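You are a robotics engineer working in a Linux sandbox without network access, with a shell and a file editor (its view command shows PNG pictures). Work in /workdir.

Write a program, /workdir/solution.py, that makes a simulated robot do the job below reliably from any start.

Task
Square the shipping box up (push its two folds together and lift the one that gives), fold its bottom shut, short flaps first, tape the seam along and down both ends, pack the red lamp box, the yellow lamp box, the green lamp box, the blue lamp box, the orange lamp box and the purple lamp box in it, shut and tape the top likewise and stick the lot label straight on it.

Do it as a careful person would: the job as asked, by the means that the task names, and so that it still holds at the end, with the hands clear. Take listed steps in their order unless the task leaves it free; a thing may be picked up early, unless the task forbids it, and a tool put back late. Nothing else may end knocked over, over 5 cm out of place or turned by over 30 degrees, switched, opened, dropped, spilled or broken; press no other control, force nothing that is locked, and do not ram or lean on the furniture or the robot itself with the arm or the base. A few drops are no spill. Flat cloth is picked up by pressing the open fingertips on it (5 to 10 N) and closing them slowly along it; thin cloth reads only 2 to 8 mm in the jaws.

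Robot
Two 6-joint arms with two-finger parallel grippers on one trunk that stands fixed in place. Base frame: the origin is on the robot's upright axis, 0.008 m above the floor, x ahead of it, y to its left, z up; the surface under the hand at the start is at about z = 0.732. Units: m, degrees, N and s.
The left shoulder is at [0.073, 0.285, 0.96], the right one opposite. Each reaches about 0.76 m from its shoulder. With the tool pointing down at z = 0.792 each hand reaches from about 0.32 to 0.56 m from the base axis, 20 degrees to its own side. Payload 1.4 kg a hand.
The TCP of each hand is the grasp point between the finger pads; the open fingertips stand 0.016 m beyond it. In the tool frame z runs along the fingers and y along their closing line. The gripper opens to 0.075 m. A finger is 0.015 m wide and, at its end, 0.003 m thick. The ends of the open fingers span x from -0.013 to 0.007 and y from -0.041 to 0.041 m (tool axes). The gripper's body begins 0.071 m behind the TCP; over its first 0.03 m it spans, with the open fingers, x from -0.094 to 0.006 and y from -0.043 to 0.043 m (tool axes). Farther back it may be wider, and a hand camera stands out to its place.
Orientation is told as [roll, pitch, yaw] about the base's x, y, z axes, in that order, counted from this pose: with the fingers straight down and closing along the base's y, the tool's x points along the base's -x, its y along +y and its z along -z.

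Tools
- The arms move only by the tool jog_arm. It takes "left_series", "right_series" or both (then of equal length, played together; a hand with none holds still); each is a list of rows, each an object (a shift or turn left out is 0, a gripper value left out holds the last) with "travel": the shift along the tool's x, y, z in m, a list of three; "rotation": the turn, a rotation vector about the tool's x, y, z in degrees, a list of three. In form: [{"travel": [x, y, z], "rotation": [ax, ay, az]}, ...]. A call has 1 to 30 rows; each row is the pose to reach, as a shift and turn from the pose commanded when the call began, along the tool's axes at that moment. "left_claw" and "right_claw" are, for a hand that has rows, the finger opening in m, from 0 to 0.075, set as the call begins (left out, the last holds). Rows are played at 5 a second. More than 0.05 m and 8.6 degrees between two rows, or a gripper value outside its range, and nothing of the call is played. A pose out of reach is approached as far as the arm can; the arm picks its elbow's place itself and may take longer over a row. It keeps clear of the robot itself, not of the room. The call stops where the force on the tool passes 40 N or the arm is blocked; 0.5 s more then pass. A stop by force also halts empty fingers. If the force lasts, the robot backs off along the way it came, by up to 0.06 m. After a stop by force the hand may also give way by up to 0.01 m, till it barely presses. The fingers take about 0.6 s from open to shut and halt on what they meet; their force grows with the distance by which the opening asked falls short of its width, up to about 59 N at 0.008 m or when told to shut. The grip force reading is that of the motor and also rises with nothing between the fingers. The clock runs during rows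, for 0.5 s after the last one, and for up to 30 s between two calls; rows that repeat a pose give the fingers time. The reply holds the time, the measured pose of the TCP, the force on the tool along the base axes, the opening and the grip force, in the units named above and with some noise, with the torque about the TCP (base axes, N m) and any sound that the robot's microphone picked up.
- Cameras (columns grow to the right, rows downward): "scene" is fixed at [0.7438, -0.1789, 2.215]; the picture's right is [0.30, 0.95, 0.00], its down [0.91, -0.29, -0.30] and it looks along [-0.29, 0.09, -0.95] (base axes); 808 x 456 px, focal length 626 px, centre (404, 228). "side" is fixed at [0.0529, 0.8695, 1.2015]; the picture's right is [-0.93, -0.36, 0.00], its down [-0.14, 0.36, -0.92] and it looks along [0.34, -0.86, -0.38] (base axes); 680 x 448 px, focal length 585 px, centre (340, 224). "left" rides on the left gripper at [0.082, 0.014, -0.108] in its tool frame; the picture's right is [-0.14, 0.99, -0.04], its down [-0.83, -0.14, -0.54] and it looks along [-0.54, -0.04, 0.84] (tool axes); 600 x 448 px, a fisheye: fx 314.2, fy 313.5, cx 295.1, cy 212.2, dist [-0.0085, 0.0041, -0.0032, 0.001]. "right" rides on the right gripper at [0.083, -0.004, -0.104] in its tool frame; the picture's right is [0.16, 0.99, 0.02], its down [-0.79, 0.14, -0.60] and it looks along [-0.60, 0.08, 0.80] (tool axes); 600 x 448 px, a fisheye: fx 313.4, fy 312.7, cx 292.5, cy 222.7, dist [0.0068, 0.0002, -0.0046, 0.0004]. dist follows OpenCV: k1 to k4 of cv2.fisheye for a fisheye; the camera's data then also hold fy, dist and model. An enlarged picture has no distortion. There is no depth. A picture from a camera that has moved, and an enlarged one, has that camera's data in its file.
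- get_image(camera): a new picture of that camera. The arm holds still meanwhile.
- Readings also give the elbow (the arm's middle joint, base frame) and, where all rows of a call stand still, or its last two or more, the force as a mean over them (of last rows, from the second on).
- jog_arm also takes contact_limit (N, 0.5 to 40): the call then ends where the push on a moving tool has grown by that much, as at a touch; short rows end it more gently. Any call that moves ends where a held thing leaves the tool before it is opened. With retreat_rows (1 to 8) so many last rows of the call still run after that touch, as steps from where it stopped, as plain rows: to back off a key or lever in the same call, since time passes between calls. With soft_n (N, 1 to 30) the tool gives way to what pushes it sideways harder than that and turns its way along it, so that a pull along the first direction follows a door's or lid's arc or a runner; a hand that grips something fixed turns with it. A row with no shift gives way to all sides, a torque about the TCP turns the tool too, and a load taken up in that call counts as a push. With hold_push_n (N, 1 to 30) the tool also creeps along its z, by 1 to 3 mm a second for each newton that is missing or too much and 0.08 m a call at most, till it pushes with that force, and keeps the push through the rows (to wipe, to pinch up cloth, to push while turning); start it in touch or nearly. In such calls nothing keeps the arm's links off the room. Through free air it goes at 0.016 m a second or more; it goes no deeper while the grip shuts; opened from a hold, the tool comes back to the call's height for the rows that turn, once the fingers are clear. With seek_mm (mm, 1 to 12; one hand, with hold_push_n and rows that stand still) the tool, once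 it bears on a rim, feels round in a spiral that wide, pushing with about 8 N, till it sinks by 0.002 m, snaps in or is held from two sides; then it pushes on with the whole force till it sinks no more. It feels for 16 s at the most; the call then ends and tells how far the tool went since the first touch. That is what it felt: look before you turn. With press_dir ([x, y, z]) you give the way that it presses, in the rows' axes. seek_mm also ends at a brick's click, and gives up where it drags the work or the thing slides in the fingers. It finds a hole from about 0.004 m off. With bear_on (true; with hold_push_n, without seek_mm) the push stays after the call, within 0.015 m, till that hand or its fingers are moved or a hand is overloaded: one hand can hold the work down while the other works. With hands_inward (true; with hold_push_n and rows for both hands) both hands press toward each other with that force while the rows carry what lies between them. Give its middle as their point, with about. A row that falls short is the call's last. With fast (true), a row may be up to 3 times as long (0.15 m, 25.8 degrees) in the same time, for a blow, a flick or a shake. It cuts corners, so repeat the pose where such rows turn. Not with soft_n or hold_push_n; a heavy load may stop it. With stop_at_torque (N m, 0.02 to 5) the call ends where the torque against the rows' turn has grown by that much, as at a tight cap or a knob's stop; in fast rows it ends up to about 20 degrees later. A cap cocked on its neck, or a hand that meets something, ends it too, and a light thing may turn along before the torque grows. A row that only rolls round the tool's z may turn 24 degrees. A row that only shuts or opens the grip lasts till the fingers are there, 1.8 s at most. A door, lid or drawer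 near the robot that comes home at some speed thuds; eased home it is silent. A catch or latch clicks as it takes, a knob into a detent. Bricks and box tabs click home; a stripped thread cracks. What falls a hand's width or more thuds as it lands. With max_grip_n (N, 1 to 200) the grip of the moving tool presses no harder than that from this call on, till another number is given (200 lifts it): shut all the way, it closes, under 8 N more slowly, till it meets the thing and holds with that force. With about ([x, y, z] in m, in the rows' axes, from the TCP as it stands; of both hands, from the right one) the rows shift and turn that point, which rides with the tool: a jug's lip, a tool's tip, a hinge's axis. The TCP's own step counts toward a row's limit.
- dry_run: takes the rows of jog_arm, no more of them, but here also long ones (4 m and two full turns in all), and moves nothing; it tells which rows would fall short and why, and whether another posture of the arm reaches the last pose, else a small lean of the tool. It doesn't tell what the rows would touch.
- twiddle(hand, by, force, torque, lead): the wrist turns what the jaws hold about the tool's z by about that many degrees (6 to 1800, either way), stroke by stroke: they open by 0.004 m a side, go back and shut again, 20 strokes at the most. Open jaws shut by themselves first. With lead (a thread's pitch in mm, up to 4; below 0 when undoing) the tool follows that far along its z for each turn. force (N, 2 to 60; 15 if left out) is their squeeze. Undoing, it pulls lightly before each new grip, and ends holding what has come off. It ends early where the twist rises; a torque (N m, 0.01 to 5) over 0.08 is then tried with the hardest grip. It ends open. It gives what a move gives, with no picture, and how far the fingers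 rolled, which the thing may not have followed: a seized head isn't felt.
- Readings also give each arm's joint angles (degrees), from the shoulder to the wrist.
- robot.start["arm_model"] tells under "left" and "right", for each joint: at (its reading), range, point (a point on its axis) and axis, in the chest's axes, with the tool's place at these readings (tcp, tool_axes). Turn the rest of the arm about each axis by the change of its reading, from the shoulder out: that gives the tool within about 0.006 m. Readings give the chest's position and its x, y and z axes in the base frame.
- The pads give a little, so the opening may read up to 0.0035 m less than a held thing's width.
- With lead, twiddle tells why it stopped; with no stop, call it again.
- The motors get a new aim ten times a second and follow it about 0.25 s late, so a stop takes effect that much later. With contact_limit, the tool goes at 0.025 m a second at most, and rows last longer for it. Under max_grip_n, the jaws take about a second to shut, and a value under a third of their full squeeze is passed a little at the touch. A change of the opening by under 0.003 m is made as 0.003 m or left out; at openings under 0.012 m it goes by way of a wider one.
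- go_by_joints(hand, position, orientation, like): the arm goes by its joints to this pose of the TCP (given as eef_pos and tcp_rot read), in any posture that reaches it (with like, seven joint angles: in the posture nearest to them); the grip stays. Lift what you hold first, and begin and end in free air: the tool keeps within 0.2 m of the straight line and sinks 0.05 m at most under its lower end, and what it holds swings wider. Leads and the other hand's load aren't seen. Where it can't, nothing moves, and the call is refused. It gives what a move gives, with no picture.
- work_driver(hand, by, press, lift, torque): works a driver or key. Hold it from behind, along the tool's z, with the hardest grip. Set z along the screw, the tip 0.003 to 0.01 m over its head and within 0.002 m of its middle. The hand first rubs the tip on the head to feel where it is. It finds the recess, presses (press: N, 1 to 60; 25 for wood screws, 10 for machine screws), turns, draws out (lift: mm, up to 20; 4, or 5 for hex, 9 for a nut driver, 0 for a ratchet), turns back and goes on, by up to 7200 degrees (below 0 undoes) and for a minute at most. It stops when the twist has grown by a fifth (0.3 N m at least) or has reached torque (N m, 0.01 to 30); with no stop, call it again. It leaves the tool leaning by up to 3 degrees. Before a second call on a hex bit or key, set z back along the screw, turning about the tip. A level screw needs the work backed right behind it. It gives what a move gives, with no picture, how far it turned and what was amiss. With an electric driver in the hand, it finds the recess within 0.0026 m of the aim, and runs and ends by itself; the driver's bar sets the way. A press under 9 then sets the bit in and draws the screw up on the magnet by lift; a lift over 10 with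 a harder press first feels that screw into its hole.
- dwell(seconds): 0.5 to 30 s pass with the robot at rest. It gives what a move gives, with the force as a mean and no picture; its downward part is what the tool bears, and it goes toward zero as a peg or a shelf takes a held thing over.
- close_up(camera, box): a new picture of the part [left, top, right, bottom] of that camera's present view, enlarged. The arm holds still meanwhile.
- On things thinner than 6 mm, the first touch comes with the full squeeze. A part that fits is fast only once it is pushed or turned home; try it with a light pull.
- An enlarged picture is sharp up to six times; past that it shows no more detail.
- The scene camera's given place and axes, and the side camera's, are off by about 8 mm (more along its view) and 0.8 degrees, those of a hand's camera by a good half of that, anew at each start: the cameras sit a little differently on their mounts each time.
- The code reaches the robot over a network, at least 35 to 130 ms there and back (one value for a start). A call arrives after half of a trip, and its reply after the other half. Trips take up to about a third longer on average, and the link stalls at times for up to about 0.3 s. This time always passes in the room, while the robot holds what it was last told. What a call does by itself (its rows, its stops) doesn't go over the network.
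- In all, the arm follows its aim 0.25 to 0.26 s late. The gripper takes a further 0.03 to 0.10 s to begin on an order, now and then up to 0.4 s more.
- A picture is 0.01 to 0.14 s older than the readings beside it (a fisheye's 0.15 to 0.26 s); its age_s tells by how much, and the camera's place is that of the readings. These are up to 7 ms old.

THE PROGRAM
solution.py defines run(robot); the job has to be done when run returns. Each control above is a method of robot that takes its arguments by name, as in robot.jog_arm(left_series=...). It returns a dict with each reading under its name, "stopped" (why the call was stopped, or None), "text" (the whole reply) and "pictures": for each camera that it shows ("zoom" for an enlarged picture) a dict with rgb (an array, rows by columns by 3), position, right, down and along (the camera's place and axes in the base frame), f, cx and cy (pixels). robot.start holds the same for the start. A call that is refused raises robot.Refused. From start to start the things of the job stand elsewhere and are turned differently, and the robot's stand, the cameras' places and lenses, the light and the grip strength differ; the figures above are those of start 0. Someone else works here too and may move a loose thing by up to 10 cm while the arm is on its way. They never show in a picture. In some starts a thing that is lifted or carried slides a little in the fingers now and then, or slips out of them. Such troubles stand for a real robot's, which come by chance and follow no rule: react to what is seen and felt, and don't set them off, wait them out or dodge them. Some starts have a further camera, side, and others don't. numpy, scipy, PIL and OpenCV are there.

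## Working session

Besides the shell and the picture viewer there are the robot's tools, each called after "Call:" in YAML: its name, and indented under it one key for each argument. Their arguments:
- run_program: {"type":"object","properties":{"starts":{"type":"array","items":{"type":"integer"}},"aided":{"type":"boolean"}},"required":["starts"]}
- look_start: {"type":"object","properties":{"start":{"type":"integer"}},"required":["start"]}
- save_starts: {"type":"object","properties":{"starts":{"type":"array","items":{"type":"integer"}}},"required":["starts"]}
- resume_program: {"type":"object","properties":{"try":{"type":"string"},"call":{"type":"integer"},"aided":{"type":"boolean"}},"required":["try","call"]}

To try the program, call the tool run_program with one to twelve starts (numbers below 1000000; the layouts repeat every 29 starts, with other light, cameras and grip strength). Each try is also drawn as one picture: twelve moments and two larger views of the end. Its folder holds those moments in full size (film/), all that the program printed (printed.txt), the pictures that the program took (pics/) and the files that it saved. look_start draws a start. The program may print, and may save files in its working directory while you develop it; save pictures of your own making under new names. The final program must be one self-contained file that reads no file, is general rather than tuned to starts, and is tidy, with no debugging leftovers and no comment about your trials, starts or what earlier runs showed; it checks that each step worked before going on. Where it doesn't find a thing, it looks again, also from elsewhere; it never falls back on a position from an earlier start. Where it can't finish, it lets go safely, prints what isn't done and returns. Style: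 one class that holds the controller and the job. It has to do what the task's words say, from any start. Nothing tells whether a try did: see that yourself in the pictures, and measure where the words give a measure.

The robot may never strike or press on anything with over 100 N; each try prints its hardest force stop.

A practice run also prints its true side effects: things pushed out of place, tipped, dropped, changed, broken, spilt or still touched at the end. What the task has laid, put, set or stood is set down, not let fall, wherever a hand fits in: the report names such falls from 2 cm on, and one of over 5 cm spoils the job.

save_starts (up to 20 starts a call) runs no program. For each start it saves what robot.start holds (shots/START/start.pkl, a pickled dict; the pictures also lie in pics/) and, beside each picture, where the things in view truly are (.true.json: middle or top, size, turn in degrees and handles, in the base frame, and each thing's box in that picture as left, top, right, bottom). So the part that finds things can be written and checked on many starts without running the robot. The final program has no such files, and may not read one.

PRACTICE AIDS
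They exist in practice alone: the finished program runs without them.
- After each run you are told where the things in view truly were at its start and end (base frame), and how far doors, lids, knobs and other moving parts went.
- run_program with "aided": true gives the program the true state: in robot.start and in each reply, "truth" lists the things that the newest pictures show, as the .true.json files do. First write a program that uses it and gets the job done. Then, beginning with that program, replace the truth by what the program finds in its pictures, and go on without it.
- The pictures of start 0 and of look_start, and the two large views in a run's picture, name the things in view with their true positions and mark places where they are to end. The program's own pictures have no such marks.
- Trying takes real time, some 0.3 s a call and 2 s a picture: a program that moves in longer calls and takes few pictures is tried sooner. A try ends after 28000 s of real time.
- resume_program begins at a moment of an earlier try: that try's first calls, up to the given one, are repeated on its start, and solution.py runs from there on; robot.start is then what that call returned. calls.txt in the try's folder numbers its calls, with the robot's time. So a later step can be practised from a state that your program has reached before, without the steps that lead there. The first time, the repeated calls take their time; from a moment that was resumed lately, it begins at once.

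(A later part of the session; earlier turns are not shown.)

```bash
cd /workdir && cat src/50_gun.py src/55_square.py src/60_flaps.py
```

```text
    # ------------------------------------------------------------------ taking things up and setting them down

    def choose(self, score, bounds, rounds=15, crowd=8):
        """The numbers within these bounds that score best."""
        return differential_evolution(lambda numbers: -score(numbers), bounds, strategy="randtobest1bin", maxiter=rounds, tol=1e-3,
                                      popsize=crowd, seed=self.random, polish=False).x

    def take(self, name, hand, best_hold, claw, force, width):
        """Takes a thing up, after a last look from close by. A hold is the hand's pose in the thing's frame."""
        for _ in range(3):
            place = self.approach(name, lambda place: {hand: self.grasp(name, place, best_hold(), 0.08)}, claw, True)
            hold = best_hold()
            self.move({hand: [self.grasp(name, place, hold, up) for up in (0.05, 0)]})
            self.grip(hand, 0, force)
            if abs(self.opening(hand) - width) < 0.007:
                self.bear(name, hand, hold)
                self.move({hand: [self.grasp(name, place, hold, 0.04)]})
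                return hold
            self.grip(hand, claw)
            self.move({hand: [self.grasp(name, place, hold, 0.08)]})
        raise RuntimeError(f"the {hand} hand gets no hold of the {title(name)}")

    def grasp(self, name, place, hold, up=0):
        """The aim of a hand that has this hold on a thing at a place on the table, or above it."""
        p, R = {"gun": self.lying_gun, "label": self.label_block}.get(name, self.lamp_block)(place)[:2]
        return aim(p + R @ hold.p + up * Z, R @ hold.R)

    def bear(self, name, hand, hold):
        """From now on the thing moves with the hand, and so do its centre of weight and its working point."""
        weight, points = (GUN_WEIGHT, vec(GUN_CENTRE, ROLLER)) if name == "gun" else (LAMP_WEIGHT, vec(ZERO, ZERO))
        p, R = self.grasp(name, self.places[name], hold)[:2]
        balls = wire(self.obstacles.pop(name))
        balls[:, :3] = (balls[:, :3] - p) @ R
        centre, point = (points - hold.p) @ hold.R
        self.arms[hand].load = SimpleNamespace(name=name, weight=weight, centre=centre, point=point, balls=balls, hold=hold)

    @staticmethod
    def slid(faces, slide):
        """Points of the held gun after a shift and a turn about the finger pads."""
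        return [(face + TIP * Z) @ spin(slide[3:]).T - TIP * Z + slide[:3] for face in faces]

    def seat(self, view, spreads):
        """How far the left hand's camera sees the gun slid in the fingers."""
        load, (p, R, _, _) = self.arms["left"].load, self.pose_at("left", view.q)
        likeness = cv2.morphologyEx(self.only_hue(view, "blue"), cv2.MORPH_CLOSE, np.ones((9, 9)))
        slide, met = self.fit([view], [likeness], lambda slide: [p + face @ R.T for face in self.slid(load.faces, slide)],
                              load.slide, spreads, (48, 24, 12, 5))
        P("   seat", slide, round(met, 2)) if spreads[0] < .01 else 0
        return slide if met > 0.4 else load.slide

    def present_hold(self):
        """The hold on the gun, which may have slid in the fingers."""
        load = self.arms["left"].load
        load.slide = self.seat(self.look("left"), (0.003, 0.0005, 0.0003, 0.5, 5, 1.5)) * (1, 0, 1, 0, 1, 0)
        R = load.first_hold.R @ spin(-load.slide[3:])
        load.hold = aim(load.first_hold.p - R @ self.slid([ZERO], load.slide)[0], R)
        return load.hold

    def release(self, hand, claw):
        """Lets go of a thing that has been lowered onto something. It tells how much too high the hand stands."""
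        arm = self.arms[hand]
        miss = (self.pose(hand).p - arm.goal.p)[2]
        arm.load, arm.goal = None, shifted(arm.goal, max(0, miss - 0.003) * Z)
        self.move({hand: [arm.goal]})
        self.grip(hand, claw)
        return miss

    def set_down(self, hand, place, claw):
        """Lowers what a hand bears till it stands at a place on the table, and lets go."""
        load = self.arms[hand].load
        self.travel(hand, self.grasp(load.name, place, load.hold, 0.04))
        hold = self.present_hold() if load.name == "gun" else load.hold
        self.move({hand: [self.grasp(load.name, place, hold, up) for up in (0.012, 0.008, 0.004, -0.001)]}, 0.01)
        self.note(load.name, place)
        self.release(hand, claw)
        self.move({hand: [self.grasp(load.name, place, hold, 0.08)]})

    @staticmethod
    def gun_holds(for_taping):
        """Poses of the hand on the handle, in the gun's frame. For taping, its camera is on the roller's side."""
        axes = [spin(-lean * Y) @ frame(-Z, -Y if for_taping else Y) for lean in (27, 22, 32, 17, 38, 12, 44)]
        return [aim(vec(-0.0265, 0, -0.004) + TIP * R[:, 2], R) for R in axes]

    def gun_ease(self, place, hold):
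        return self.ease("left", [self.grasp("gun", place, hold, up) for up in (0, 0.08)], ("gun", "arm"), 0.05)

    def take_gun(self, hold):
        """Takes the gun up, and notes how the hand's camera sees it sit in the fingers."""
        self.take("gun", "left", lambda: hold, 0.05, 200, 0.021)
        load, view = self.arms["left"].load, self.look("left")
        load.faces, load.first_hold, load.slide = self.gun_faces(-hold.p @ hold.R, hold.R.T), hold, np.zeros(6)
        for _ in range(3):
            load.faces = self.slid(load.faces, self.seat(view, (0.01, 0.005, 0.01, 3, 5, 3)))

    def shift_gun(self, place):
        self.take_gun(max(self.gun_holds(False),
                          key=lambda hold: min(self.gun_ease(end, hold) for end in (self.places["gun"], place))))
        self.set_down("left", place, 0.05)

    def parking_place(self, needed=None):
        """A place beside the work where the gun can be taken with the hold needed, or for taping if that can be had."""
        def place_of(numbers):
            radius, azimuth, turn = numbers
            return vec(*(self.arms["left"].base + radius * mix(azimuth, X, Y))[:2], azimuth + turn)

        def score(numbers):
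            place = place_of(numbers)
            p, R = self.lying_gun(place)
            balls = wire(self.gun_blocks(p, R))
            footing = self.on_map(self.inland, p + vec(ZERO, HUB, ROLLER) @ R.T) - (0.01, 0.06, 0.02)
            free = min(1, footing.min() / 0.01, self.gap(balls, ("gun", "table")) / 0.01 - 1)
            aside = 4 * min(0.55, balls[:, 1].min() - lamps) - 0.3 * np.linalg.norm(place[:2] - self.places["gun"][:2])
            if free < 0:
                return free + aside - 9
            plain = max(min(self.gun_ease(place, hold), start) for hold, start in holds)
            taping = self.gun_ease(place, needed or self.gun_holds(True)[1])
            return free + aside + (min(plain, taping) if needed else plain + 0.2 * max(taping, -1))

        lamps = max(self.places[name][1] for name in HUES)
        holds = [(hold, self.gun_ease(self.places["gun"], hold)) for hold in self.gun_holds(False)]
        turns = [(-107, -62), (62, 107)] + [(-40, 40)] * (not needed)
        return place_of(max((self.choose(score, [(0.3, 0.6), azimuths, turn], 12, 8)
                             for azimuths in ((-15, 20), (20, 55)) for turn in turns), key=score))

    def put_gun_back(self):
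        """Lays the gun where it was found. If the box stands in the way, that is slid aside."""
        spot = self.gun_blocks(*self.lying_gun(self.home))
        if min(block_gap(wire(spot), block) for block in self.obstacles["box"]) < 0.04:
            self.obstacles["spot"] = spot
            aside = self.packing_place()
            del self.obstacles["spot"]
            self.slide_box(aside)
        self.shift_gun(self.home)
        self.stand_back("left")
        miss = self.locate("gun", "left") - self.home
        P("   gun home", miss)
        self.expect(np.linalg.norm(miss[:2]) < 0.03 and abs(wrap(miss[2])) < 15, "the tape gun doesn't lie in its place")

    # ------------------------------------------------------------------ squaring the carton up

    def fold_aims(self, place, points, tilts=(28, 15), squeeze=0, down=0, across=0):
        """Aims with the shut fingertips on the two folds, which lie at these points (along u, up)."""
        u, a = mix(place[2], X, Y), mix(place[2], Y, -X)
        tips = [vec(*place[:2], self.table) + along * u + across * a + up * Z for along, up in points]
        push = squeeze * unit(tips[1] - tips[0])
        return {hand: self.leaned(hand, aim(tip, spin(-SIDE[hand] * tilt * a) @ frame(-Z, -u), force), u, range(8, 45, 7))
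                for hand, tip, tilt, force in zip(HANDS, tips, tilts, (push - down * Z, -push))}

    def opening_aims(self, place, rise, tip):
        """The right wall has risen off the table by rise degrees, and the front wall by tip."""
        hinge = vec(LENGTH / 2 + 0.002, 0.002)
        points = [hinge + 0.222 * mix(tip, -X, Y)[:2], hinge + 0.15 * mix(rise, X, Y)[:2]]
        tilts = np.interp(tip, (0, 15, 55), (28, 40, 45)), np.interp(rise, (28, 56, 90), (15, 38, 46))
        return self.fold_aims(place, points, tilts, np.interp(rise + tip, (30, 70), (6, 3)))

    def lift_aim(self, crease, yaw, pitch, skew, depth=0.047):
        """A pinch on a long flap that points down toward its crease by pitch degrees."""
        u, inward = mix(yaw, X, Y), mix(pitch, mix(yaw, Y, -X), -Z)
        return aim(crease - (FLAP - depth) * inward, frame(mix(skew, inward, u), np.cross(u, inward)))

    def upper_crease(self, place):
        corner = place[3] if len(place) > 3 else 90
        return (vec(*place[:2], self.table + 1.5 * BOARD) + WIDTH * mix(corner, mix(place[2], X, Y), Z)
                - HEIGHT / 2 * mix(place[2], Y, -X))

    def lift_ease(self, place, pitch, skew):
        aims = [self.lift_aim(self.upper_crease(place), place[2], pitch, skew, depth) for depth in (0.047, -0.02)]
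        return self.ease("left", aims, ("carton", "arm"), 0.05) - (pitch + abs(skew)) / 200

    @staticmethod
    def sliding_way(start, end):
        """Places on the flat carton's way, which first leads off from the things at its right."""
        return [start, *np.linspace(start - 0.015 * mix(start[2], X, Y), end, 4)]

    def squaring_ease(self, place):
        """How well the carton can be brought to a place and opened there."""
        gaps = [self.gap(wire(self.lying_carton(*step)[6:]), ("carton", "table"))
                for step in self.sliding_way(self.places["carton"], place)]
        free = min(1, gaps[-1] / 0.025, self.on_map(self.inland, place) / 0.02 - 3) + 100 * min(0, min(gaps) - min(gaps[0], 0.015))
        if free < 0:
            return free - 9
        steps = [self.fold_aims(place, FOLDS + vec((-0.011, 0), (0.011, 0)), down=5)]
        steps += [self.opening_aims(place, *angles) for angles in ((30, 0), (56, 34), (90, 53), (90, 0))]
        lift = max(self.lift_ease(place, pitch, skew) for pitch, skew in ((8, 14), (20, 20)))
        return free + self.ease_of_both(steps, ["carton"]) + lift - 2 * np.linalg.norm((place - (0.42, 0.07, -88)) * (1, 1, 0.003))

    def reach_folds(self, plan):
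        """Sets the fingertips down beside the flat carton, after a last look. plan gives their tilts and place across."""
        outside = FOLDS + vec((-0.011, 0.003), (0.011, 0.003))
        for _ in range(4):
            before, hold = self.places["carton"], plan()
            for hand, goal in self.fold_aims(before, outside + (0, 0.1), **hold).items():
                self.travel(hand, goal, 0)
            place = self.locate("carton", "left")
            above, beside = (self.fold_aims(place, outside + (0, up), **hold) for up in (0.1, 0))
            if (all(np.linalg.norm(self.pose(hand).p - above[hand].p) < 0.015 for hand in HANDS) and not self.things_moved()
                    and self.ease_of_both([beside], ["carton"]) > 0):
                self.move_both([above, beside], 0.012)
                return hold
        raise RuntimeError("the hands don't get at the carton's folds")

    def slide_carton(self, end):
        """Takes the flat carton between the fingertips and slides it to a place."""
        def hold_of(numbers):
            return {"tilts": numbers[:2], "across": numbers[2]}

        def score(numbers):
            steps = [self.fold_aims(place, FOLDS + vec((-0.011, 0), (0.011, 0)), **hold_of(numbers))
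                     for place in self.sliding_way(self.places["carton"], end)]
            footing = min(self.on_map(self.inland, aims["left"].p) for aims in steps)
            return (self.ease_of_both(steps, ["carton"]) + min(1, footing / 0.02)
                    - np.abs(numbers - (15, 3, -0.02)) @ (0.005, 0.005, 1))

        hold = self.reach_folds(lambda: hold_of(self.choose(score, [(-10, 22), (-25, 10), (-0.115, 0.04)], 8, 6)))
        way = self.sliding_way(self.places["carton"], end)
        beside = [self.fold_aims(way[0], FOLDS + vec((-out, 0), (out, 0.003)), down=2, **hold) for out in (0.011, -0.001)]
        self.move_both(beside, 0.005)
        self.move_both([self.fold_aims(place, FOLDS + vec((0, 0), (0, 0.003)), squeeze=4, down=1.5, **hold) for place in way])
        self.move_both([self.fold_aims(end, FOLDS + vec((-0.011, up), (0.011, up)), **hold) for up in (0.004, 0.1)])
        self.note("carton", end)

    def touch_right_fold(self, place, height):
        """Sets the right fingertips against the fold's edge at a height that is measured up from the table."""
        def aims(out, up, squeeze=0):
            return self.fold_aims(place, FOLDS + vec((0, 0), (out, up)), squeeze=squeeze, down=3)

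        self.move_both([aims(0.008, 0.003), aims(0.008, -0.005)], 0.005)
        tip = self.pose("right")
        wanted = tip.p[2] + height - np.abs(tip.R[2]) @ (0.0065, 0.006, 0)
        up = wanted - self.table + 0.001
        for _ in range(4):
            self.move_both([aims(0.008, up), aims(-0.001, up), aims(0, up, 5)], 0.004)
            miss = wanted - self.pose("right").p[2]
            P("fold", round(miss, 4))
            if abs(miss) < 0.0013:
                break
            up += 0.8 * miss

    def crack_open(self, place):
        """Lifts the right fold a little and pushes the folds together till the carton gives."""
        def apart():
            return np.linalg.norm(self.pose("left").p - self.pose("right").p)

        self.move_both([self.fold_aims(place, FOLDS + vec((-0.011, 0), (0.011, 0.003)), down=3)], 0.005)
        for height in (0.01, 0.0115, 0.0085):
            self.touch_right_fold(place, height)
            lying, flat = {hand: arm.goal for hand, arm in self.arms.items()}, apart()
            raised = [FOLDS[0], FOLDS[0] + flat * mix(12, X, Y)[:2]]
            self.move_both([{hand: goal._replace(force=1.6 * goal.force) for hand, goal in lying.items()}])
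            for squeeze in range(8, 27, 3):
                self.move_both([self.fold_aims(place, raised, squeeze=squeeze, down=3 + squeeze / 8)] * 2, 0.008, 3)
                if apart() < flat - 0.002 - 0.0007 * squeeze:
                    P(squeeze, round(flat - apart(), 4))
                    return
            self.move_both([self.fold_aims(place, raised, squeeze=5, down=3), lying], 0.008, 3)
        raise RuntimeError("the carton doesn't give")

    def square_up(self):
        best = self.choose(self.squaring_ease, [(0.39, 0.53), (-0.08, 0.28), (-115, -60)], 12)
        if self.squaring_ease(best) > self.squaring_ease(self.places["carton"]) + 0.06:
            self.slide_carton(best)
        self.reach_folds(dict)
        place = self.places["carton"]
        self.crack_open(place)
        self.move_both([self.opening_aims(place, *angles)
                        for angles in ((30, 0), (32, 15), (42, 27), (56, 34), (75, 40), (90, 45), (90, 53))])
        self.call("dwell", seconds=8)
        self.peek("over")
        back = [self.opening_aims(place, 90, tip) for tip in (45, 30, 20, 10, 0)]
        u = mix(place[2], X, Y)
        self.move_both(back + [{"left": shifted(back[-1]["left"], 0.03 * Z - 0.025 * u),
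                                "right": shifted(back[-1]["right"], 0.02 * Z + 0.04 * u)}])
        self.note("carton", vec(*place, 90))
        for hand in HANDS:
            self.stand_back(hand)
        self.peek("squared")
        P(place, self.locate("carton", "left"))

    def stand_up(self):
        """Takes the lying carton by a bottom flap and stands it on its top flaps."""
        place, target = self.places["carton"], self.work_place()
        pitch, skew = self.choose(lambda angles: self.lift_ease(place, *angles), [(5, 25), (12, 22)])
        crease, yaw = self.upper_crease(place), place[2]
        pinch = self.lift_aim(crease, yaw, pitch, skew)
        self.travel("left", shifted(pinch, -0.075 * mix(yaw, Y, -X)), 0.05)
        self.move({"left": [pinch]})
        self.grip("left", 0)
        a = mix(target[2], Y, -X)
        edge = vec(*target[:2], self.table + 0.011) - 0.06 * a
        arc = [self.lift_aim(edge + 0.241 * mix(angle + 39.5, -a, Z), target[2], 66, skew) for angle in (63, 72, 82, 92)]
        self.move({"left": [self.lift_aim(crease + 0.085 * Z, yaw, 50, skew), shifted(arc[0], 0.02 * Z)]}, 0.012)
        self.peek("carried")
        self.move({"left": arc[:1]}, 0.004)
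        self.peek("set")
        self.grip("left", 0.035)
        self.move({"left": arc[1:]}, 0.008)
        self.move({"left": [shifted(arc[-1], 0.07 * Z - 0.01 * a)]})
        del self.obstacles["carton"]
        self.note("box", target)
        self.stand_back("left")
        P(target)
        self.locate("box", "left")

    # ------------------------------------------------------------------ shutting the flaps

    def on_box(self, goal, place=None):
        """An aim that is given from the middle of the box's rim, in the base frame."""
        place = self.places["box"] if place is None else place
        R = spin(place[2] * Z)
        return Aim(vec(*place[:2], self.table + self.rim) + R @ goal.p, *(R @ part for part in goal[1:]))

    def work(self, ways, step=0.01, turn=6):
        """Like move, for aims on the box."""
        self.move({hand: [self.on_box(goal) for goal in way] for hand, way in ways.items()}, step, turn)

    def fold(self, ways, flaps, highest=0.008, step=0.01):
        """Like work, to fold the flaps to these angles. It tells whether the first hand got down and the box stayed."""
        hand, before = next(iter(ways)), self.places["box"]
        self.work(ways, step, 4)
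        self.flaps = flaps
        self.follow_box()
        miss, moved = self.pose(hand).p - self.arms[hand].goal.p, (self.places["box"] - before)[:2]
        P("   miss", hand, (1000 * miss @ spin(self.places["box"][2] * Z)).round())
        self.short(str(flaps))
        return -0.014 < miss[2] < highest and np.linalg.norm(moved) < 1.7 * highest

    @staticmethod
    def slant(flap, slope, skew):
        """Tool axes with the side of the shut fingers sloping down over a flap, and skewed along its crease."""
        under = -mix(slope, Z, flap.outward)
        R = frame(mix(FINGER_TAPER, mix(skew, mix(slope, flap.outward, -Z), flap.along), under), under)
        return R if R[:, 0] @ flap.along < 0 else R @ spin(180 * Z)

    def on_edge(self, flap, angle, force, up=0):
        """A sloping finger that presses straight down on a flap's edge folds it without pushing the box away."""
        edge = flap.crease + FLAP * mix(angle, Z, -flap.outward) + up * Z
        tip = edge + 0.027 * mix(flap.slope, flap.outward, -Z) + 0.003 * mix(flap.slope, Z, flap.outward)
        return aim(tip, self.slant(flap, flap.slope, flap.skew), -force * mix(10 * (angle < 48), Z, flap.outward), edge)

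    def on_face(self, flap, angle, force, slope, skew, up=0):
        tip = flap.crease + 0.054 * mix(angle, Z, -flap.outward) + (BOARD + up) * Z
        return aim(tip, self.slant(flap, slope, skew), -force * Z)

    @staticmethod
    def bar(lean, force, along=0.02, up=0.002, swing=0):
        """The right fingertips on the back flap. As they lean over, the fingers lie across the front flap too."""
        R, point = spin(-swing * (Y + Z)) @ frame(mix(lean, -Z, Y), -X), vec(along, 0.022, up)
        return aim(point - 0.005 * R[:, 0], R, -force * Z, point)

    def flap_strokes(self):
        """The ways of the hands that shut the flaps."""
        def short(flap):
            steps = (0, 0, 0.04), (0, 0, 0.005), (4, 8), (14, 11.5), (29, 9), (44, 7), (60, 5.5)
            return ([self.on_edge(flap, *step) for step in steps]
                    + [self.on_face(flap, angle, 5, slope, 16) for angle, slope in ((78, 45), (92, 60), (over, 68))])

        def off_short(flap):
            return [self.on_face(flap, *step) for step in ((75, 2, 68, 16), (55, 0, 65, 25), (45, 0, 60, 30, 0.01), (45, 0, 50, 35, 0.06))]

        def wing(angle, tilt, force=0, at=0, off=ZERO):
            R = spin(6 * Z) @ spin(27 * X) @ frame(mix(tilt, -Z, -X), Y)
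            point = left.crease + 0.062 * mix(angle, Z, X) + vec(0, (28 - tilt) / 2500, 0.003) + off
            return aim(point + 0.008 * R[:, 0], R, -force * Z, vec(at, *point[1:]))

        right, left = Flap(vec(0.112, 0, -BOARD), X, Y, 25, 32), Flap(vec(-0.112, 0, -BOARD), -X, Y, 25, 32)
        back, front = Flap(vec(-0.068, 0.077, 0), Y, X, 20, 55), Flap(vec(-0.068, -0.077, 0), -Y, X, 25, 55)
        long = (0, 0, 0.04), (0, 0, 0.005), (5, 10), (15, 15), (30, 13), (47, 11)
        over = 108 if self.rim == ON_FLAPS else 100
        return SimpleNamespace(
            short={"left": short(right), "right": short(left)}, off_short={"left": off_short(right), "right": off_short(left)},
            both=[wing(55, 30, off=0.05 * Z), wing(55, 25, off=0.005 * Z), wing(60, 25, 2, -0.05), wing(80, 25, 3.5, -0.05),
                  wing(90, 28, 4.5, -0.035), wing(92, 34, 5.5, -0.015), wing(92, 39, 6.3, -0.008)],
            off_both=[wing(88, 41, off=vec(*off)) for off in (ZERO, (0.012, -0.012, 0.03), (0.08, -0.035, 0.1))],
            back=[self.on_edge(back, *step) for step in long],
            back_on=[self.on_edge(back, angle, 12) for angle in (50, 55, 62)],
            back_down=[self.on_edge(back, 72, 11), self.on_face(back, 85, 9, 35, 52), self.on_face(back, 92, 9, 48, 48)],
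            off_back=[self.on_face(back, 90, 0, 48, 48), self.on_face(back, 80, 0, 45, 50, 0.02), self.on_edge(back, 20, 0, 0.05)],
            hold=[self.bar(38, 0, 0.04, 0.1), self.bar(29, 0, up=0.04), self.bar(25, 0, up=0.004), self.bar(25, 11)],
            front=[self.on_edge(front, *step) for step in (*long, (65, 10))]
            + [self.on_face(front, 80, 9, 42, 52), self.on_face(front, 92, 9, 55, 48)],
            bar=[self.bar(lean, 11) for lean in (35, 50, 65, 80)],
            off_front=[self.on_face(front, angle, 0, 55, 48, up) for angle, up in ((90, 0), (80, 0.02), (80, 0.1))])

    def crease_short_flap(self, hand, strokes):
        """Folds the short flap that lies across from a hand in so far that it springs only part way back."""
        self.approach("box", lambda place: {hand: self.on_box(strokes.short[hand][0], place)})
        folded = self.fold({hand: strokes.short[hand]}, (0, 56, 0, 56 * (hand == "right")))
        self.work({hand: strokes.off_short[hand]}, 0.015)
        return folded

    def hold_short_flaps(self, strokes):
        """Lays the side of the right hand across both short flaps."""
        self.approach("box", lambda place: {"right": self.on_box(strokes.both[0], place)})
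        if self.fold({"right": strokes.both}, (0, 90, 0, 90)):
            return True
        self.work({"right": strokes.both[2::-1]})
        self.flaps = 0, 56, 0, 56
        return False

    def shut_flaps(self):
        """Folds the short flaps in and the long ones over them. The right hand stays on to hold these down."""
        strokes = self.flap_strokes()
        self.expect(any(self.crease_short_flap("left", strokes) for _ in range(3)), "the right flap doesn't fold")
        self.stand_back("left")
        self.expect(any(self.crease_short_flap("right", strokes) for _ in range(3)), "the left flap doesn't fold")
        self.expect(any(self.hold_short_flaps(strokes) for _ in range(3)), "the short flaps don't stay down")
        self.travel("left", self.on_box(strokes.back[0]), 0)
        self.expect(self.fold({"left": strokes.back}, (0, 90, 40, 90), 0.02), "the back flap doesn't fold")
        self.work({"left": strokes.back_on, "right": strokes.off_both}, 0.015)
        self.expect(self.fold({"left": strokes.back_down}, (0, 90, 90, 90), 0.014, 0.008), "the back flap doesn't go down")
        self.travel("right", self.on_box(strokes.hold[0]), 0.02)
        self.work({"right": strokes.hold}, 0.012)
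        self.work({"left": strokes.off_back}, 0.015)
        self.follow_box()
        self.travel("left", self.on_box(strokes.front[0]))
        self.expect(self.fold({"left": strokes.front}, (90, 90, 90, 90), 0.014), "the front flap doesn't fold")
        self.work({"right": strokes.bar}, 0.015)
        self.work({"left": strokes.off_front, "right": [self.bar(80, 17)] * 3}, 0.015)
```

```bash
cd /workdir && cat src/65_tape.py src/70_turn.py src/75_pack.py src/90_job.py; cat /tmp/c1.py
```

```text
    # ------------------------------------------------------------------ taping

    def tape_strokes(self, hold):
        """The ways of the gun's roller: up the right wall, along the seam, down the left wall, and away to cut."""
        def roller(along, up, lean, force=ZERO, across=0):
            R, point = frame(-Y, mix(lean, X, Z)), vec(along, across, up)
            return aim(point + R @ (hold.p - ROLLER), R @ hold.R, force, point)

        def astride(out, up, force=ZERO):
            inward = mix(45, -Z, -X)
            return aim(vec(LENGTH / 2 + BOARD + out, 0, up) + 0.015 * inward, frame(mix(28, inward, Y), X - Z) @ spin(180 * Z), force)

        def lifted(lean, *off):
            return shifted(self.bar(lean, 0, 0.01, 0.016, 16), vec(*off))

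        held, steeper = self.bar(80, 19, swing=13), 6 * (self.rim == ON_BOTTOM)
        return SimpleNamespace(
            across=[roller(-0.2, 0.07, 35), roller(0.15, 0.07, 32), roller(0.15, 0, 22)],
            start=[roller(0.145, -0.03, 14), roller(0.14, -0.048, 14), roller(0.126, -0.048, 14)],
            up=[roller(0.126, up, 14, -7.5 * X) for up in (-0.048, -0.052, -0.008)],
            onto=[roller(0.127, 0.004, 15), roller(0.118, 0.027, 16), roller(0.092, 0.025, 11), roller(0.09, 0.013, 10)],
            press=[roller(0.09, 0.013, 10, -10 * Z)],
            along=[roller(along, 0.013, lean, -8 * Z) for along, lean in ((0.08, 18), (0.06, 22), (0.02, 28), (-0.09, 28))]
            + [roller(-0.09, 0.013, 42, -8 * Z)],
            over=[roller(-0.1, 0.013, 45, -7 * Z), roller(-0.106, 0.016, 48), roller(-0.131, 0.014, 50),
                  roller(-0.131, -0.028, 52)],
            down=[roller(-0.126, up, 52, 7.5 * X) for up in (-0.028, -0.017, -0.055)],
            off=[roller(-0.126, -0.055, 52), roller(-0.145, -0.055, 45), roller(-0.16, -0.055, 25)],
            cut=[roller(along, -0.06, 40, across=0.03) for along in (-0.18, -0.2, -0.22, -0.24)],
            hold=[held], back_top=[held._replace(force=held.force + 5 * X)] * 3,
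            give_way=[self.bar(82, 0, swing=16), lifted(84, 0, 0, 0), lifted(84 - steeper, -0.01, -0.115, 0),
                      lifted(84 - 2 * steeper, 0.017, -0.124, -0.04)],
            hold_end=[astride(0.025, 0.03), astride(-0.001, 0.004), astride(-0.001, 0, -X - 10 * Z)],
            back_end=[astride(-0.001, 0, -7 * X - 12 * Z)] * 3)

    def taping_ease(self, place, hold):
        """Like ease, for the left hand's reach to both ends and for its distance from the right arm."""
        strokes = self.tape_strokes(hold)
        aims = [self.on_box(goal, place) for goal in (strokes.start[1], *strokes.up[1:], *strokes.press, strokes.down[-1])]
        room = min(self.room("left", goal) for goal in aims[1:])
        if room < -6:
            return room
        holder = self.balls("right", self.command("right", self.on_box(strokes.hold[0], place)), 0.02)
        q = [self.posture("left", goal)[0] for goal in aims[:4]]
        balls = self.balls("left", np.array([angles + self.give("left", angles, goal) for angles, goal in zip(q, aims)]), 0.02, False)
        return min(1, (room + 2) / 12, (ball_gap(balls, holder).min() - 0.02) / 0.012)

    def work_place(self):
        """Where the box can best be shut and taped."""
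        def score(numbers):
            place = vec(*numbers, 90)
            lane = rod(*(self.on_box(aim(vec(along, 0, -0.06), DOWN), place).p for along in (-0.25, 0.16)), 0.03)
            free = min(1, self.gap(wire(self.standing_box(place)[::3]), apart) / 0.03, self.on_map(self.inland, place) / 0.02 - 4,
                       self.gap(lane, (*apart, "gun")) / 0.005)
            rooms = vec(*(self.room(hand, self.on_box(goal, place)) for hand, goal in hardest))
            taping = min(max(self.taping_ease(place + share * drift, hold) for hold in self.gun_holds(True)) for share in (0.3, 1))
            return 2 * free + np.minimum(rooms / 8, 1).sum() + taping - np.abs(numbers - (0.42, 0.04, -70)) @ (2, 2, 0.005)

        strokes, apart, drift = self.flap_strokes(), ("carton", "box", "table"), vec(0, -0.016, 7, 0)
        hardest = [("right", goal) for goal in (strokes.short["right"][-1], *strokes.both[2::4], strokes.hold[-1])]
        hardest += [("left", goal) for goal in (*strokes.short["left"][2::6], strokes.front[3])]
        return vec(*self.choose(score, [(0.41, 0.5), (-0.05, 0.14), (-88, -60)], 10, 6), 90)

    def unroll(self, ways, least, trouble):
        """Like work, while listening for the tape that comes off the roll."""
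        before = self.heard.count("rip")
        self.work(ways, 0.006)
        P("   rips", self.heard.count("rip") - before, (1000 * self.roller_miss()).round())
        self.expect(self.heard.count("rip") - before >= least, trouble)

    def roller_miss(self):
        """How far the roller stands from its aim, along the box's axes."""
        arm, pose = self.arms["left"], self.pose("left")
        return (pose.p - arm.goal.p + (pose.R - arm.goal.R) @ arm.load.point) @ spin(self.places["box"][2] * Z)

    def roll_on_wall(self, ways):
        """Presses the roller on while the right hand backs the box, and rolls it along the wall where that is felt to be."""
        def eased(index, share):
            goals = {hand: way[index] for hand, way in ways.items()}
            return {"left": [Aim(*goals["left"][:2], share * goals["left"].force, share * goals["left"].moment)],
                    "right": [goals["right"]._replace(force=goals["right"].force * (share, 1, 1))]}

        for share in (0.3, 0.65, 1):
            self.work(eased(0, share))
            P("   press", (1000 * self.roller_miss()).round(), (1000 * (self.pose("right").p - self.arms["right"].goal.p) @ spin(self.places["box"][2] * Z)).round(), self.heard.count("rip"))
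        felt = self.roller_miss()[0] * mix(self.places["box"][2], X, Y)
        self.note("box", self.places["box"] + (*felt, 0))
        self.unroll(ways, 1, "the tape doesn't stick on the end")
        for share in (0.5, 0):
            self.work(eased(-1, share))

    def tape(self):
        """Tapes the seam and both ends while the right hand holds the box."""
        def ease(hold):
            return 3 * self.taping_ease(self.places["box"], hold) + max(0, self.gun_ease(self.places["gun"], hold))

        self.stand_back("left")
        self.follow_box()
        hold = max(self.gun_holds(True), key=ease)
        if self.gun_ease(self.places["gun"], hold) < 0.5:
            self.shift_gun(self.parking_place(hold))
        strokes = self.tape_strokes(hold)
        self.work({"right": strokes.hold})
        self.follow_box()
        self.take_gun(hold)
        self.travel("left", self.on_box(strokes.across[0]))
        self.work({"left": strokes.across}, 0.03)
        strokes = self.tape_strokes(self.present_hold())
        self.work({"left": strokes.start})
        self.roll_on_wall({"left": strokes.up, "right": strokes.back_top})
        self.work({"left": strokes.onto})
        self.unroll({"left": strokes.press}, 0, "")
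        self.expect(self.roller_miss()[2] > -0.012, "the roller doesn't get onto the box")
        self.work({"right": strokes.give_way}, 0.015)
        self.unroll({"left": strokes.along}, 4, "the tape doesn't stick on the seam")
        self.follow_box()
        self.travel("right", self.on_box(strokes.hold_end[0]), 0.035)
        self.look("right")
        self.work({"right": strokes.hold_end})
        self.unroll({"left": strokes.over}, 0, "")
        self.peek("over")
        self.roll_on_wall({"left": strokes.down, "right": strokes.back_end})
        self.peek("far wall")
        self.work({"left": strokes.off})
        cuts = self.heard.count("snap")
        for goal in strokes.cut:
            if self.heard.count("snap") == cuts:
                self.work({"left": [goal]})
        self.expect(self.heard.count("snap") > cuts, "the tape isn't cut")
        self.work({"right": strokes.hold_end[::-1]})
        self.stand_back("right")
        self.set_down("left", self.places["gun"], 0.05)
        self.peek("taped")

    # ------------------------------------------------------------------ turning the box over and sliding it

    def end_aims(self, place, across, up, squeeze=0, out=0, down=0):
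        """Aims with the shut fingertips against the two end walls, at a point across the box and up from the table."""
        u, a, toward = mix(place[2], X, Y), mix(place[2], Y, -X), mix((place[2] - 90) / 2, X, Y)
        point, ahead = vec(*place[:2], self.table + up) + across * a, mix(75, np.cross(Z, toward), -Z)
        return {hand: aim(point - side * (LENGTH / 2 + 0.007 + out) * u,
                          frame(mix(48, side * toward, ahead), -toward) @ spin(-25 * side * Z), side * squeeze * u - down * Z)
                for hand, side in SIDE.items()}

    def clasp_box(self, across, up, squeeze):
        place = self.approach("box", lambda place: self.end_aims(place, across, up + 0.02, out=0.03))
        self.move_both([self.end_aims(place, across, up, out=out) for out in (0.012, 0)])
        self.move_both([self.end_aims(place, across, up, share * squeeze) for share in (0.3, 0.6, 1)])
        apart = np.linalg.norm(self.pose("left").p - self.pose("right").p)
        P("   apart", apart)
        self.expect(abs(apart - LENGTH - 0.012) < 0.015, "the hands get no hold of the box")
        return place

    def leave_box_at(self, end, place, across, up):
        """Slides the clasped box from its place to another, and lets go."""
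        self.move_both([self.end_aims(step, across, up, 7, down=0.7) for step in np.linspace(place, end, 4)], 0.008, 3)
        self.move_both([self.end_aims(end, across, up, 4), self.end_aims(end, across, up),
                        self.end_aims(end, across, up, out=0.015), self.end_aims(end, across, up + 0.02, out=0.035)])
        self.note("box", end)
        for hand in HANDS:
            self.stand_back(hand)
        self.locate("box", "left")

    def slide_box(self, end):
        self.leave_box_at(end, self.clasp_box(0, 0.085, 7), 0, 0.085)

    def turn_over(self):
        """Lifts the box below its middle, so that it swings over between the fingertips, and rolls it onto its bottom."""
        across, up = 0.03, ON_FLAPS / 2
        place = self.clasp_box(-across, up, 12)
        self.move_both([self.end_aims(place, *point, 12) for point in ((-0.015, 0.12), (0, 0.14), (0, 0.165))], 0.006)
        self.peek("lifted")
        edge, radius = -WIDTH / 2 - BOARD, np.hypot(WIDTH / 2 + BOARD + across, up)
        arc = [vec(edge, 0) + radius * mix(angle, X, Y)[:2] for angle in (80, 70, 60, 50)]
        self.move_both([self.end_aims(place, arc[0][0], 0.165, 12)])
        self.peek("back")
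        self.move_both([self.end_aims(place, *point, 12) for point in (*arc, (across, up))], 0.006)
        self.peek("set")
        self.rim, self.flaps = ON_BOTTOM, (0, 0, 0, 0)
        self.things_moved()
        self.leave_box_at(self.packing_place(), place, across, up)

    # ------------------------------------------------------------------ packing

    @staticmethod
    def lamp_holds(height, leans):
        """Poses of the hand on the upper end of a lamp box, in its frame."""
        axes = [spin(yaw * Z) @ spin(lean * Y) @ DOWN for lean in leans for yaw in range(0, 360, 90)]
        return [aim((0.078 - height / 2 - 0.012 * np.hypot(*R[:2, 2])) * Z + TIP * R[:, 2], R) for R in axes]

    def lamp_ease(self, name, place, hold):
        return self.ease("right", [self.grasp(name, place, hold, up) for up in (0, 0.08)], (name,), place[3] + 0.016)

    def best_lamp_hold(self, name):
        """An upright hold if one can be had; of equal ones, that which is nearest to the hand's pose."""
        def score(hold):
            turn = np.linalg.norm(unspin(self.grasp(name, place, hold).R @ self.pose("right").R.T))
            return self.lamp_ease(name, place, hold) + 0.45 * (hold.R[2, 2] < -0.99) - 0.3 * hold.R[2, 2] - turn / 2000
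        place = self.places[name]
        return max(self.lamp_holds(place[4], (45, -45, 55, -55) if place[5] else (0, 15, -15, 30, -30, 45, -45)), key=score)

    def handy_place(self, name, hold):
        """A place where a lamp box can be set down with this hold and taken again with an upright one."""
        def score(numbers):
            place = vec(*numbers, *self.places[name][3:5], 0)
            free = min(1, self.on_map(self.inland, place) / 0.02 - 2.5, self.gap(wire([self.lamp_block(place)]), ("table",)) / 0.03)
            if free < 0.5:
                return free - 9
            upright = max(self.lamp_ease(name, place, other) for other in self.lamp_holds(place[4], [0]))
            return free + min(upright, self.lamp_ease(name, place, hold)) - np.linalg.norm((place - self.places[name])[:2])
        return vec(*self.choose(score, [(0.3, 0.56), (-0.55, -0.1), (-180, 180)], 5, 12), *self.places[name][3:5], 0)

    @staticmethod
    def way_in(slot, hold, height):
        """Aims that lower a lamp box into its slot. In the far row it leans, which leaves the fingers room."""
        along, across = slot
        far, camera = across > 0, 180 * (along < 0)
        steps = [(0.035, 0.21, 20), (0.03, 0.15, 13), (0.025, 0.1, 8), (0.035, 0.03, 8), (across, 0.004, 8)] if far else \
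                [(across + 0.01, 0.21, 20), (across + 0.005, 0.15, 13), (across, 0.1, 4), (across, 0.03, 0), (across, 0.001, 0)]
        turn, floor = spin(90 * round((camera - heading(hold.R[:, 0])) / 90) * Z), BOARD * (1 + bool(along)) - ON_BOTTOM
        return [aim(vec(along, a, floor + up) + spin(lean * X) @ turn @ (hold.p + height / 2 * Z), spin(lean * X) @ turn @ hold.R)
                for a, up, lean in steps]

    def packing_place(self):
        """Where the right hand reaches all the slots, with room round the lamp boxes."""
        def score(numbers):
            place = vec(*numbers, 90)
            free = min(1, self.gap(wire(self.standing_box(place)[::3]), ("box", "table")) / 0.07, self.on_map(self.inland, place) / 0.02 - 4.5)
            room = min(self.room("right", self.on_box(goal, place)) for goal in aims)
            sliding = self.ease_of_both([self.end_aims(place, 0.015, 0.09, out=out) for out in (0, 0.035)], ["box"])
            return 2 * free + min(1, room / 8) + sliding - np.abs(place - self.places["box"]) @ (1, 1, 0.002, 0)
        hold = self.lamp_holds(LAMP_HEIGHT, [0])[0]
        aims = [goal for slot in SLOTS for goal in self.way_in(slot, hold, LAMP_HEIGHT)[:3]]
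        return vec(*self.choose(score, [(0.37, 0.5), (-0.14, 0.06), (-75, -42)], 10, 6), 90)

    def pack(self, name, slot):
        """Stands a lamp box in its slot. One that can't be taken upright is first brought to where it can."""
        for _ in range(3):
            side, height = self.locate(name, "right")[3:5]
            hold = self.take(name, "right", partial(self.best_lamp_hold, name), side + 0.016, 12, side)
            if hold.R[2, 2] < -0.99:
                break
            self.set_down("right", self.handy_place(name, hold), side + 0.016)
        self.expect(self.arms["right"].load, "the hand gets no upright hold")
        way = self.way_in(slot, hold, height)
        self.travel("right", self.on_box(way[0]))
        self.follow_box()
        self.work({"right": way[:3]}, 0.02)
        self.work({"right": way[3:]}, 0.012)
        P("   miss", self.release("right", side + 0.01))
        above = shifted(way[1], 0.02 * Z - 1.3 * slot[0] * X)
        self.work({"right": [shifted(way[-1], 0.03 * Z), *way[2:0:-1], above]}, 0.02)
        guess = vec(*self.on_box(aim(vec(*slot, 0), DOWN)).p[:2], 0, side, height + 1.5 * BOARD, 0)
        seen = self.spot_lamp(name, self.look("right"), guess, 0.03)
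        P("   packed", name, None if seen is None else (seen - guess)[:2] @ spin(self.places["box"][2] * Z)[:2, :2])

    # ------------------------------------------------------------------ the job

    def steps(self):
        return [("find the things", self.survey),
                ("lay the tape gun ready", lambda: self.shift_gun(self.parking_place())),
                ("square the box up", self.square_up),
                ("stand it on its head", self.stand_up),
                ("fold its bottom shut", self.shut_flaps),
                ("tape its bottom", self.tape),
                ("turn it over", self.turn_over),
                *((f"pack the {title(name)}", partial(self.pack, name, slot)) for name, slot in zip(HUES, SLOTS)),
                ("slide the box back", lambda: self.slide_box(self.work_place())),
                ("fold its top shut", self.shut_flaps),
                ("tape its top", self.tape),
                ("put the tape gun back", self.put_gun_back),
                ("stick the label on", self.stick_label)]

    def let_go(self, hand):
        """Sets down what a hand bears, or draws it off what it touches, and folds the arm away."""
        arm = self.arms[hand]
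        if arm.load:
            self.set_down(hand, self.places[arm.load.name], min(OPEN, self.opening(hand) + 0.02))
        else:
            self.move({hand: [self.pose(hand)]})
            self.grip(hand, 0.03)
            self.move({hand: [shifted(arm.goal, 0.05 * Z - 0.03 * arm.goal.R[:, 2])]})
        self.stand_back(hand)

    def run(self):
        steps = self.steps()
        try:
            while steps:
                steps[0][1]()
                del steps[0]
        except (RuntimeError, InterruptedError, self.robot.Refused) as trouble:
            print(f"Stopped, as {trouble}. Not done: {', '.join(what for what, _ in steps)}.")
            for hand in HANDS:
                with suppress(RuntimeError, InterruptedError, self.robot.Refused):
                    self.let_go(hand)

from off import *
def pair(b,ql,qr):
    A,B=b.balls('left',ql,None,False),b.balls('right',qr,None,False)
    D=cdist(A[:,:3],B[:,:3])-A[:,3:]-B[:,3]; i,j=np.unravel_index(D.argmin(),D.shape); return round(D.min()*1000),int(i),int(j)
def nominal(b):
    for a in b.arms.values(): a.offsets=a.offsets*0; a.shift=ZERO
for run in ('104_start0','104_start1','104_start2','104_start7','104_start9','093_start6','096_start6'):
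    d=glob.glob(f'/workdir/runs/{run}')[0]; S=pickle.load(open(d+'/log.pkl','rb'))['states']
    for n in sorted(k for k in S if isinstance(k,int)):
        b=Dev(SimpleNamespace(start={}),pickle.loads(zlib.decompress(S[n]))); l=b.arms['left'].load
        if l and l.name=='gun' and 'box' in b.places and l.slide.any(): break
    st=b.tape_strokes(l.hold); rows=b.between({'left':[b.on_box(g) for g in st.start+st.up+st.onto+st.press]},.01,6)['left']
    Q=[b.command('left',g) for g in rows]; qr=b.arms['right'].commanded
    G=[b.command('right',g) for g in b.between({'right':[b.on_box(g) for g in st.give_way]},.015,6)['right']]
    print(run,n,b.places['box'][:3].round(3),'lean',round(np.degrees(np.arccos(-l.hold.R[2,2]))),'offs',b.arms['left'].offsets[3:].round(1),b.arms['right'].offsets[3:].round(1))
    print('  true',*[pair(b,q,qr)[0] for q in Q])
    nominal(b); print('  nomi',*[pair(b,q,qr)[0] for q in Q],min(pair(b,q,qr) for q in Q))
    print('  body',*['%d/%d'%tuple(1000*block_gap(b.balls('right',q)[8:],k) for k in b.obstacles['robot']) for q in G[-7:]],len(G), b.chain('right',G[-1])[0][3:5].round(3).tolist())
```

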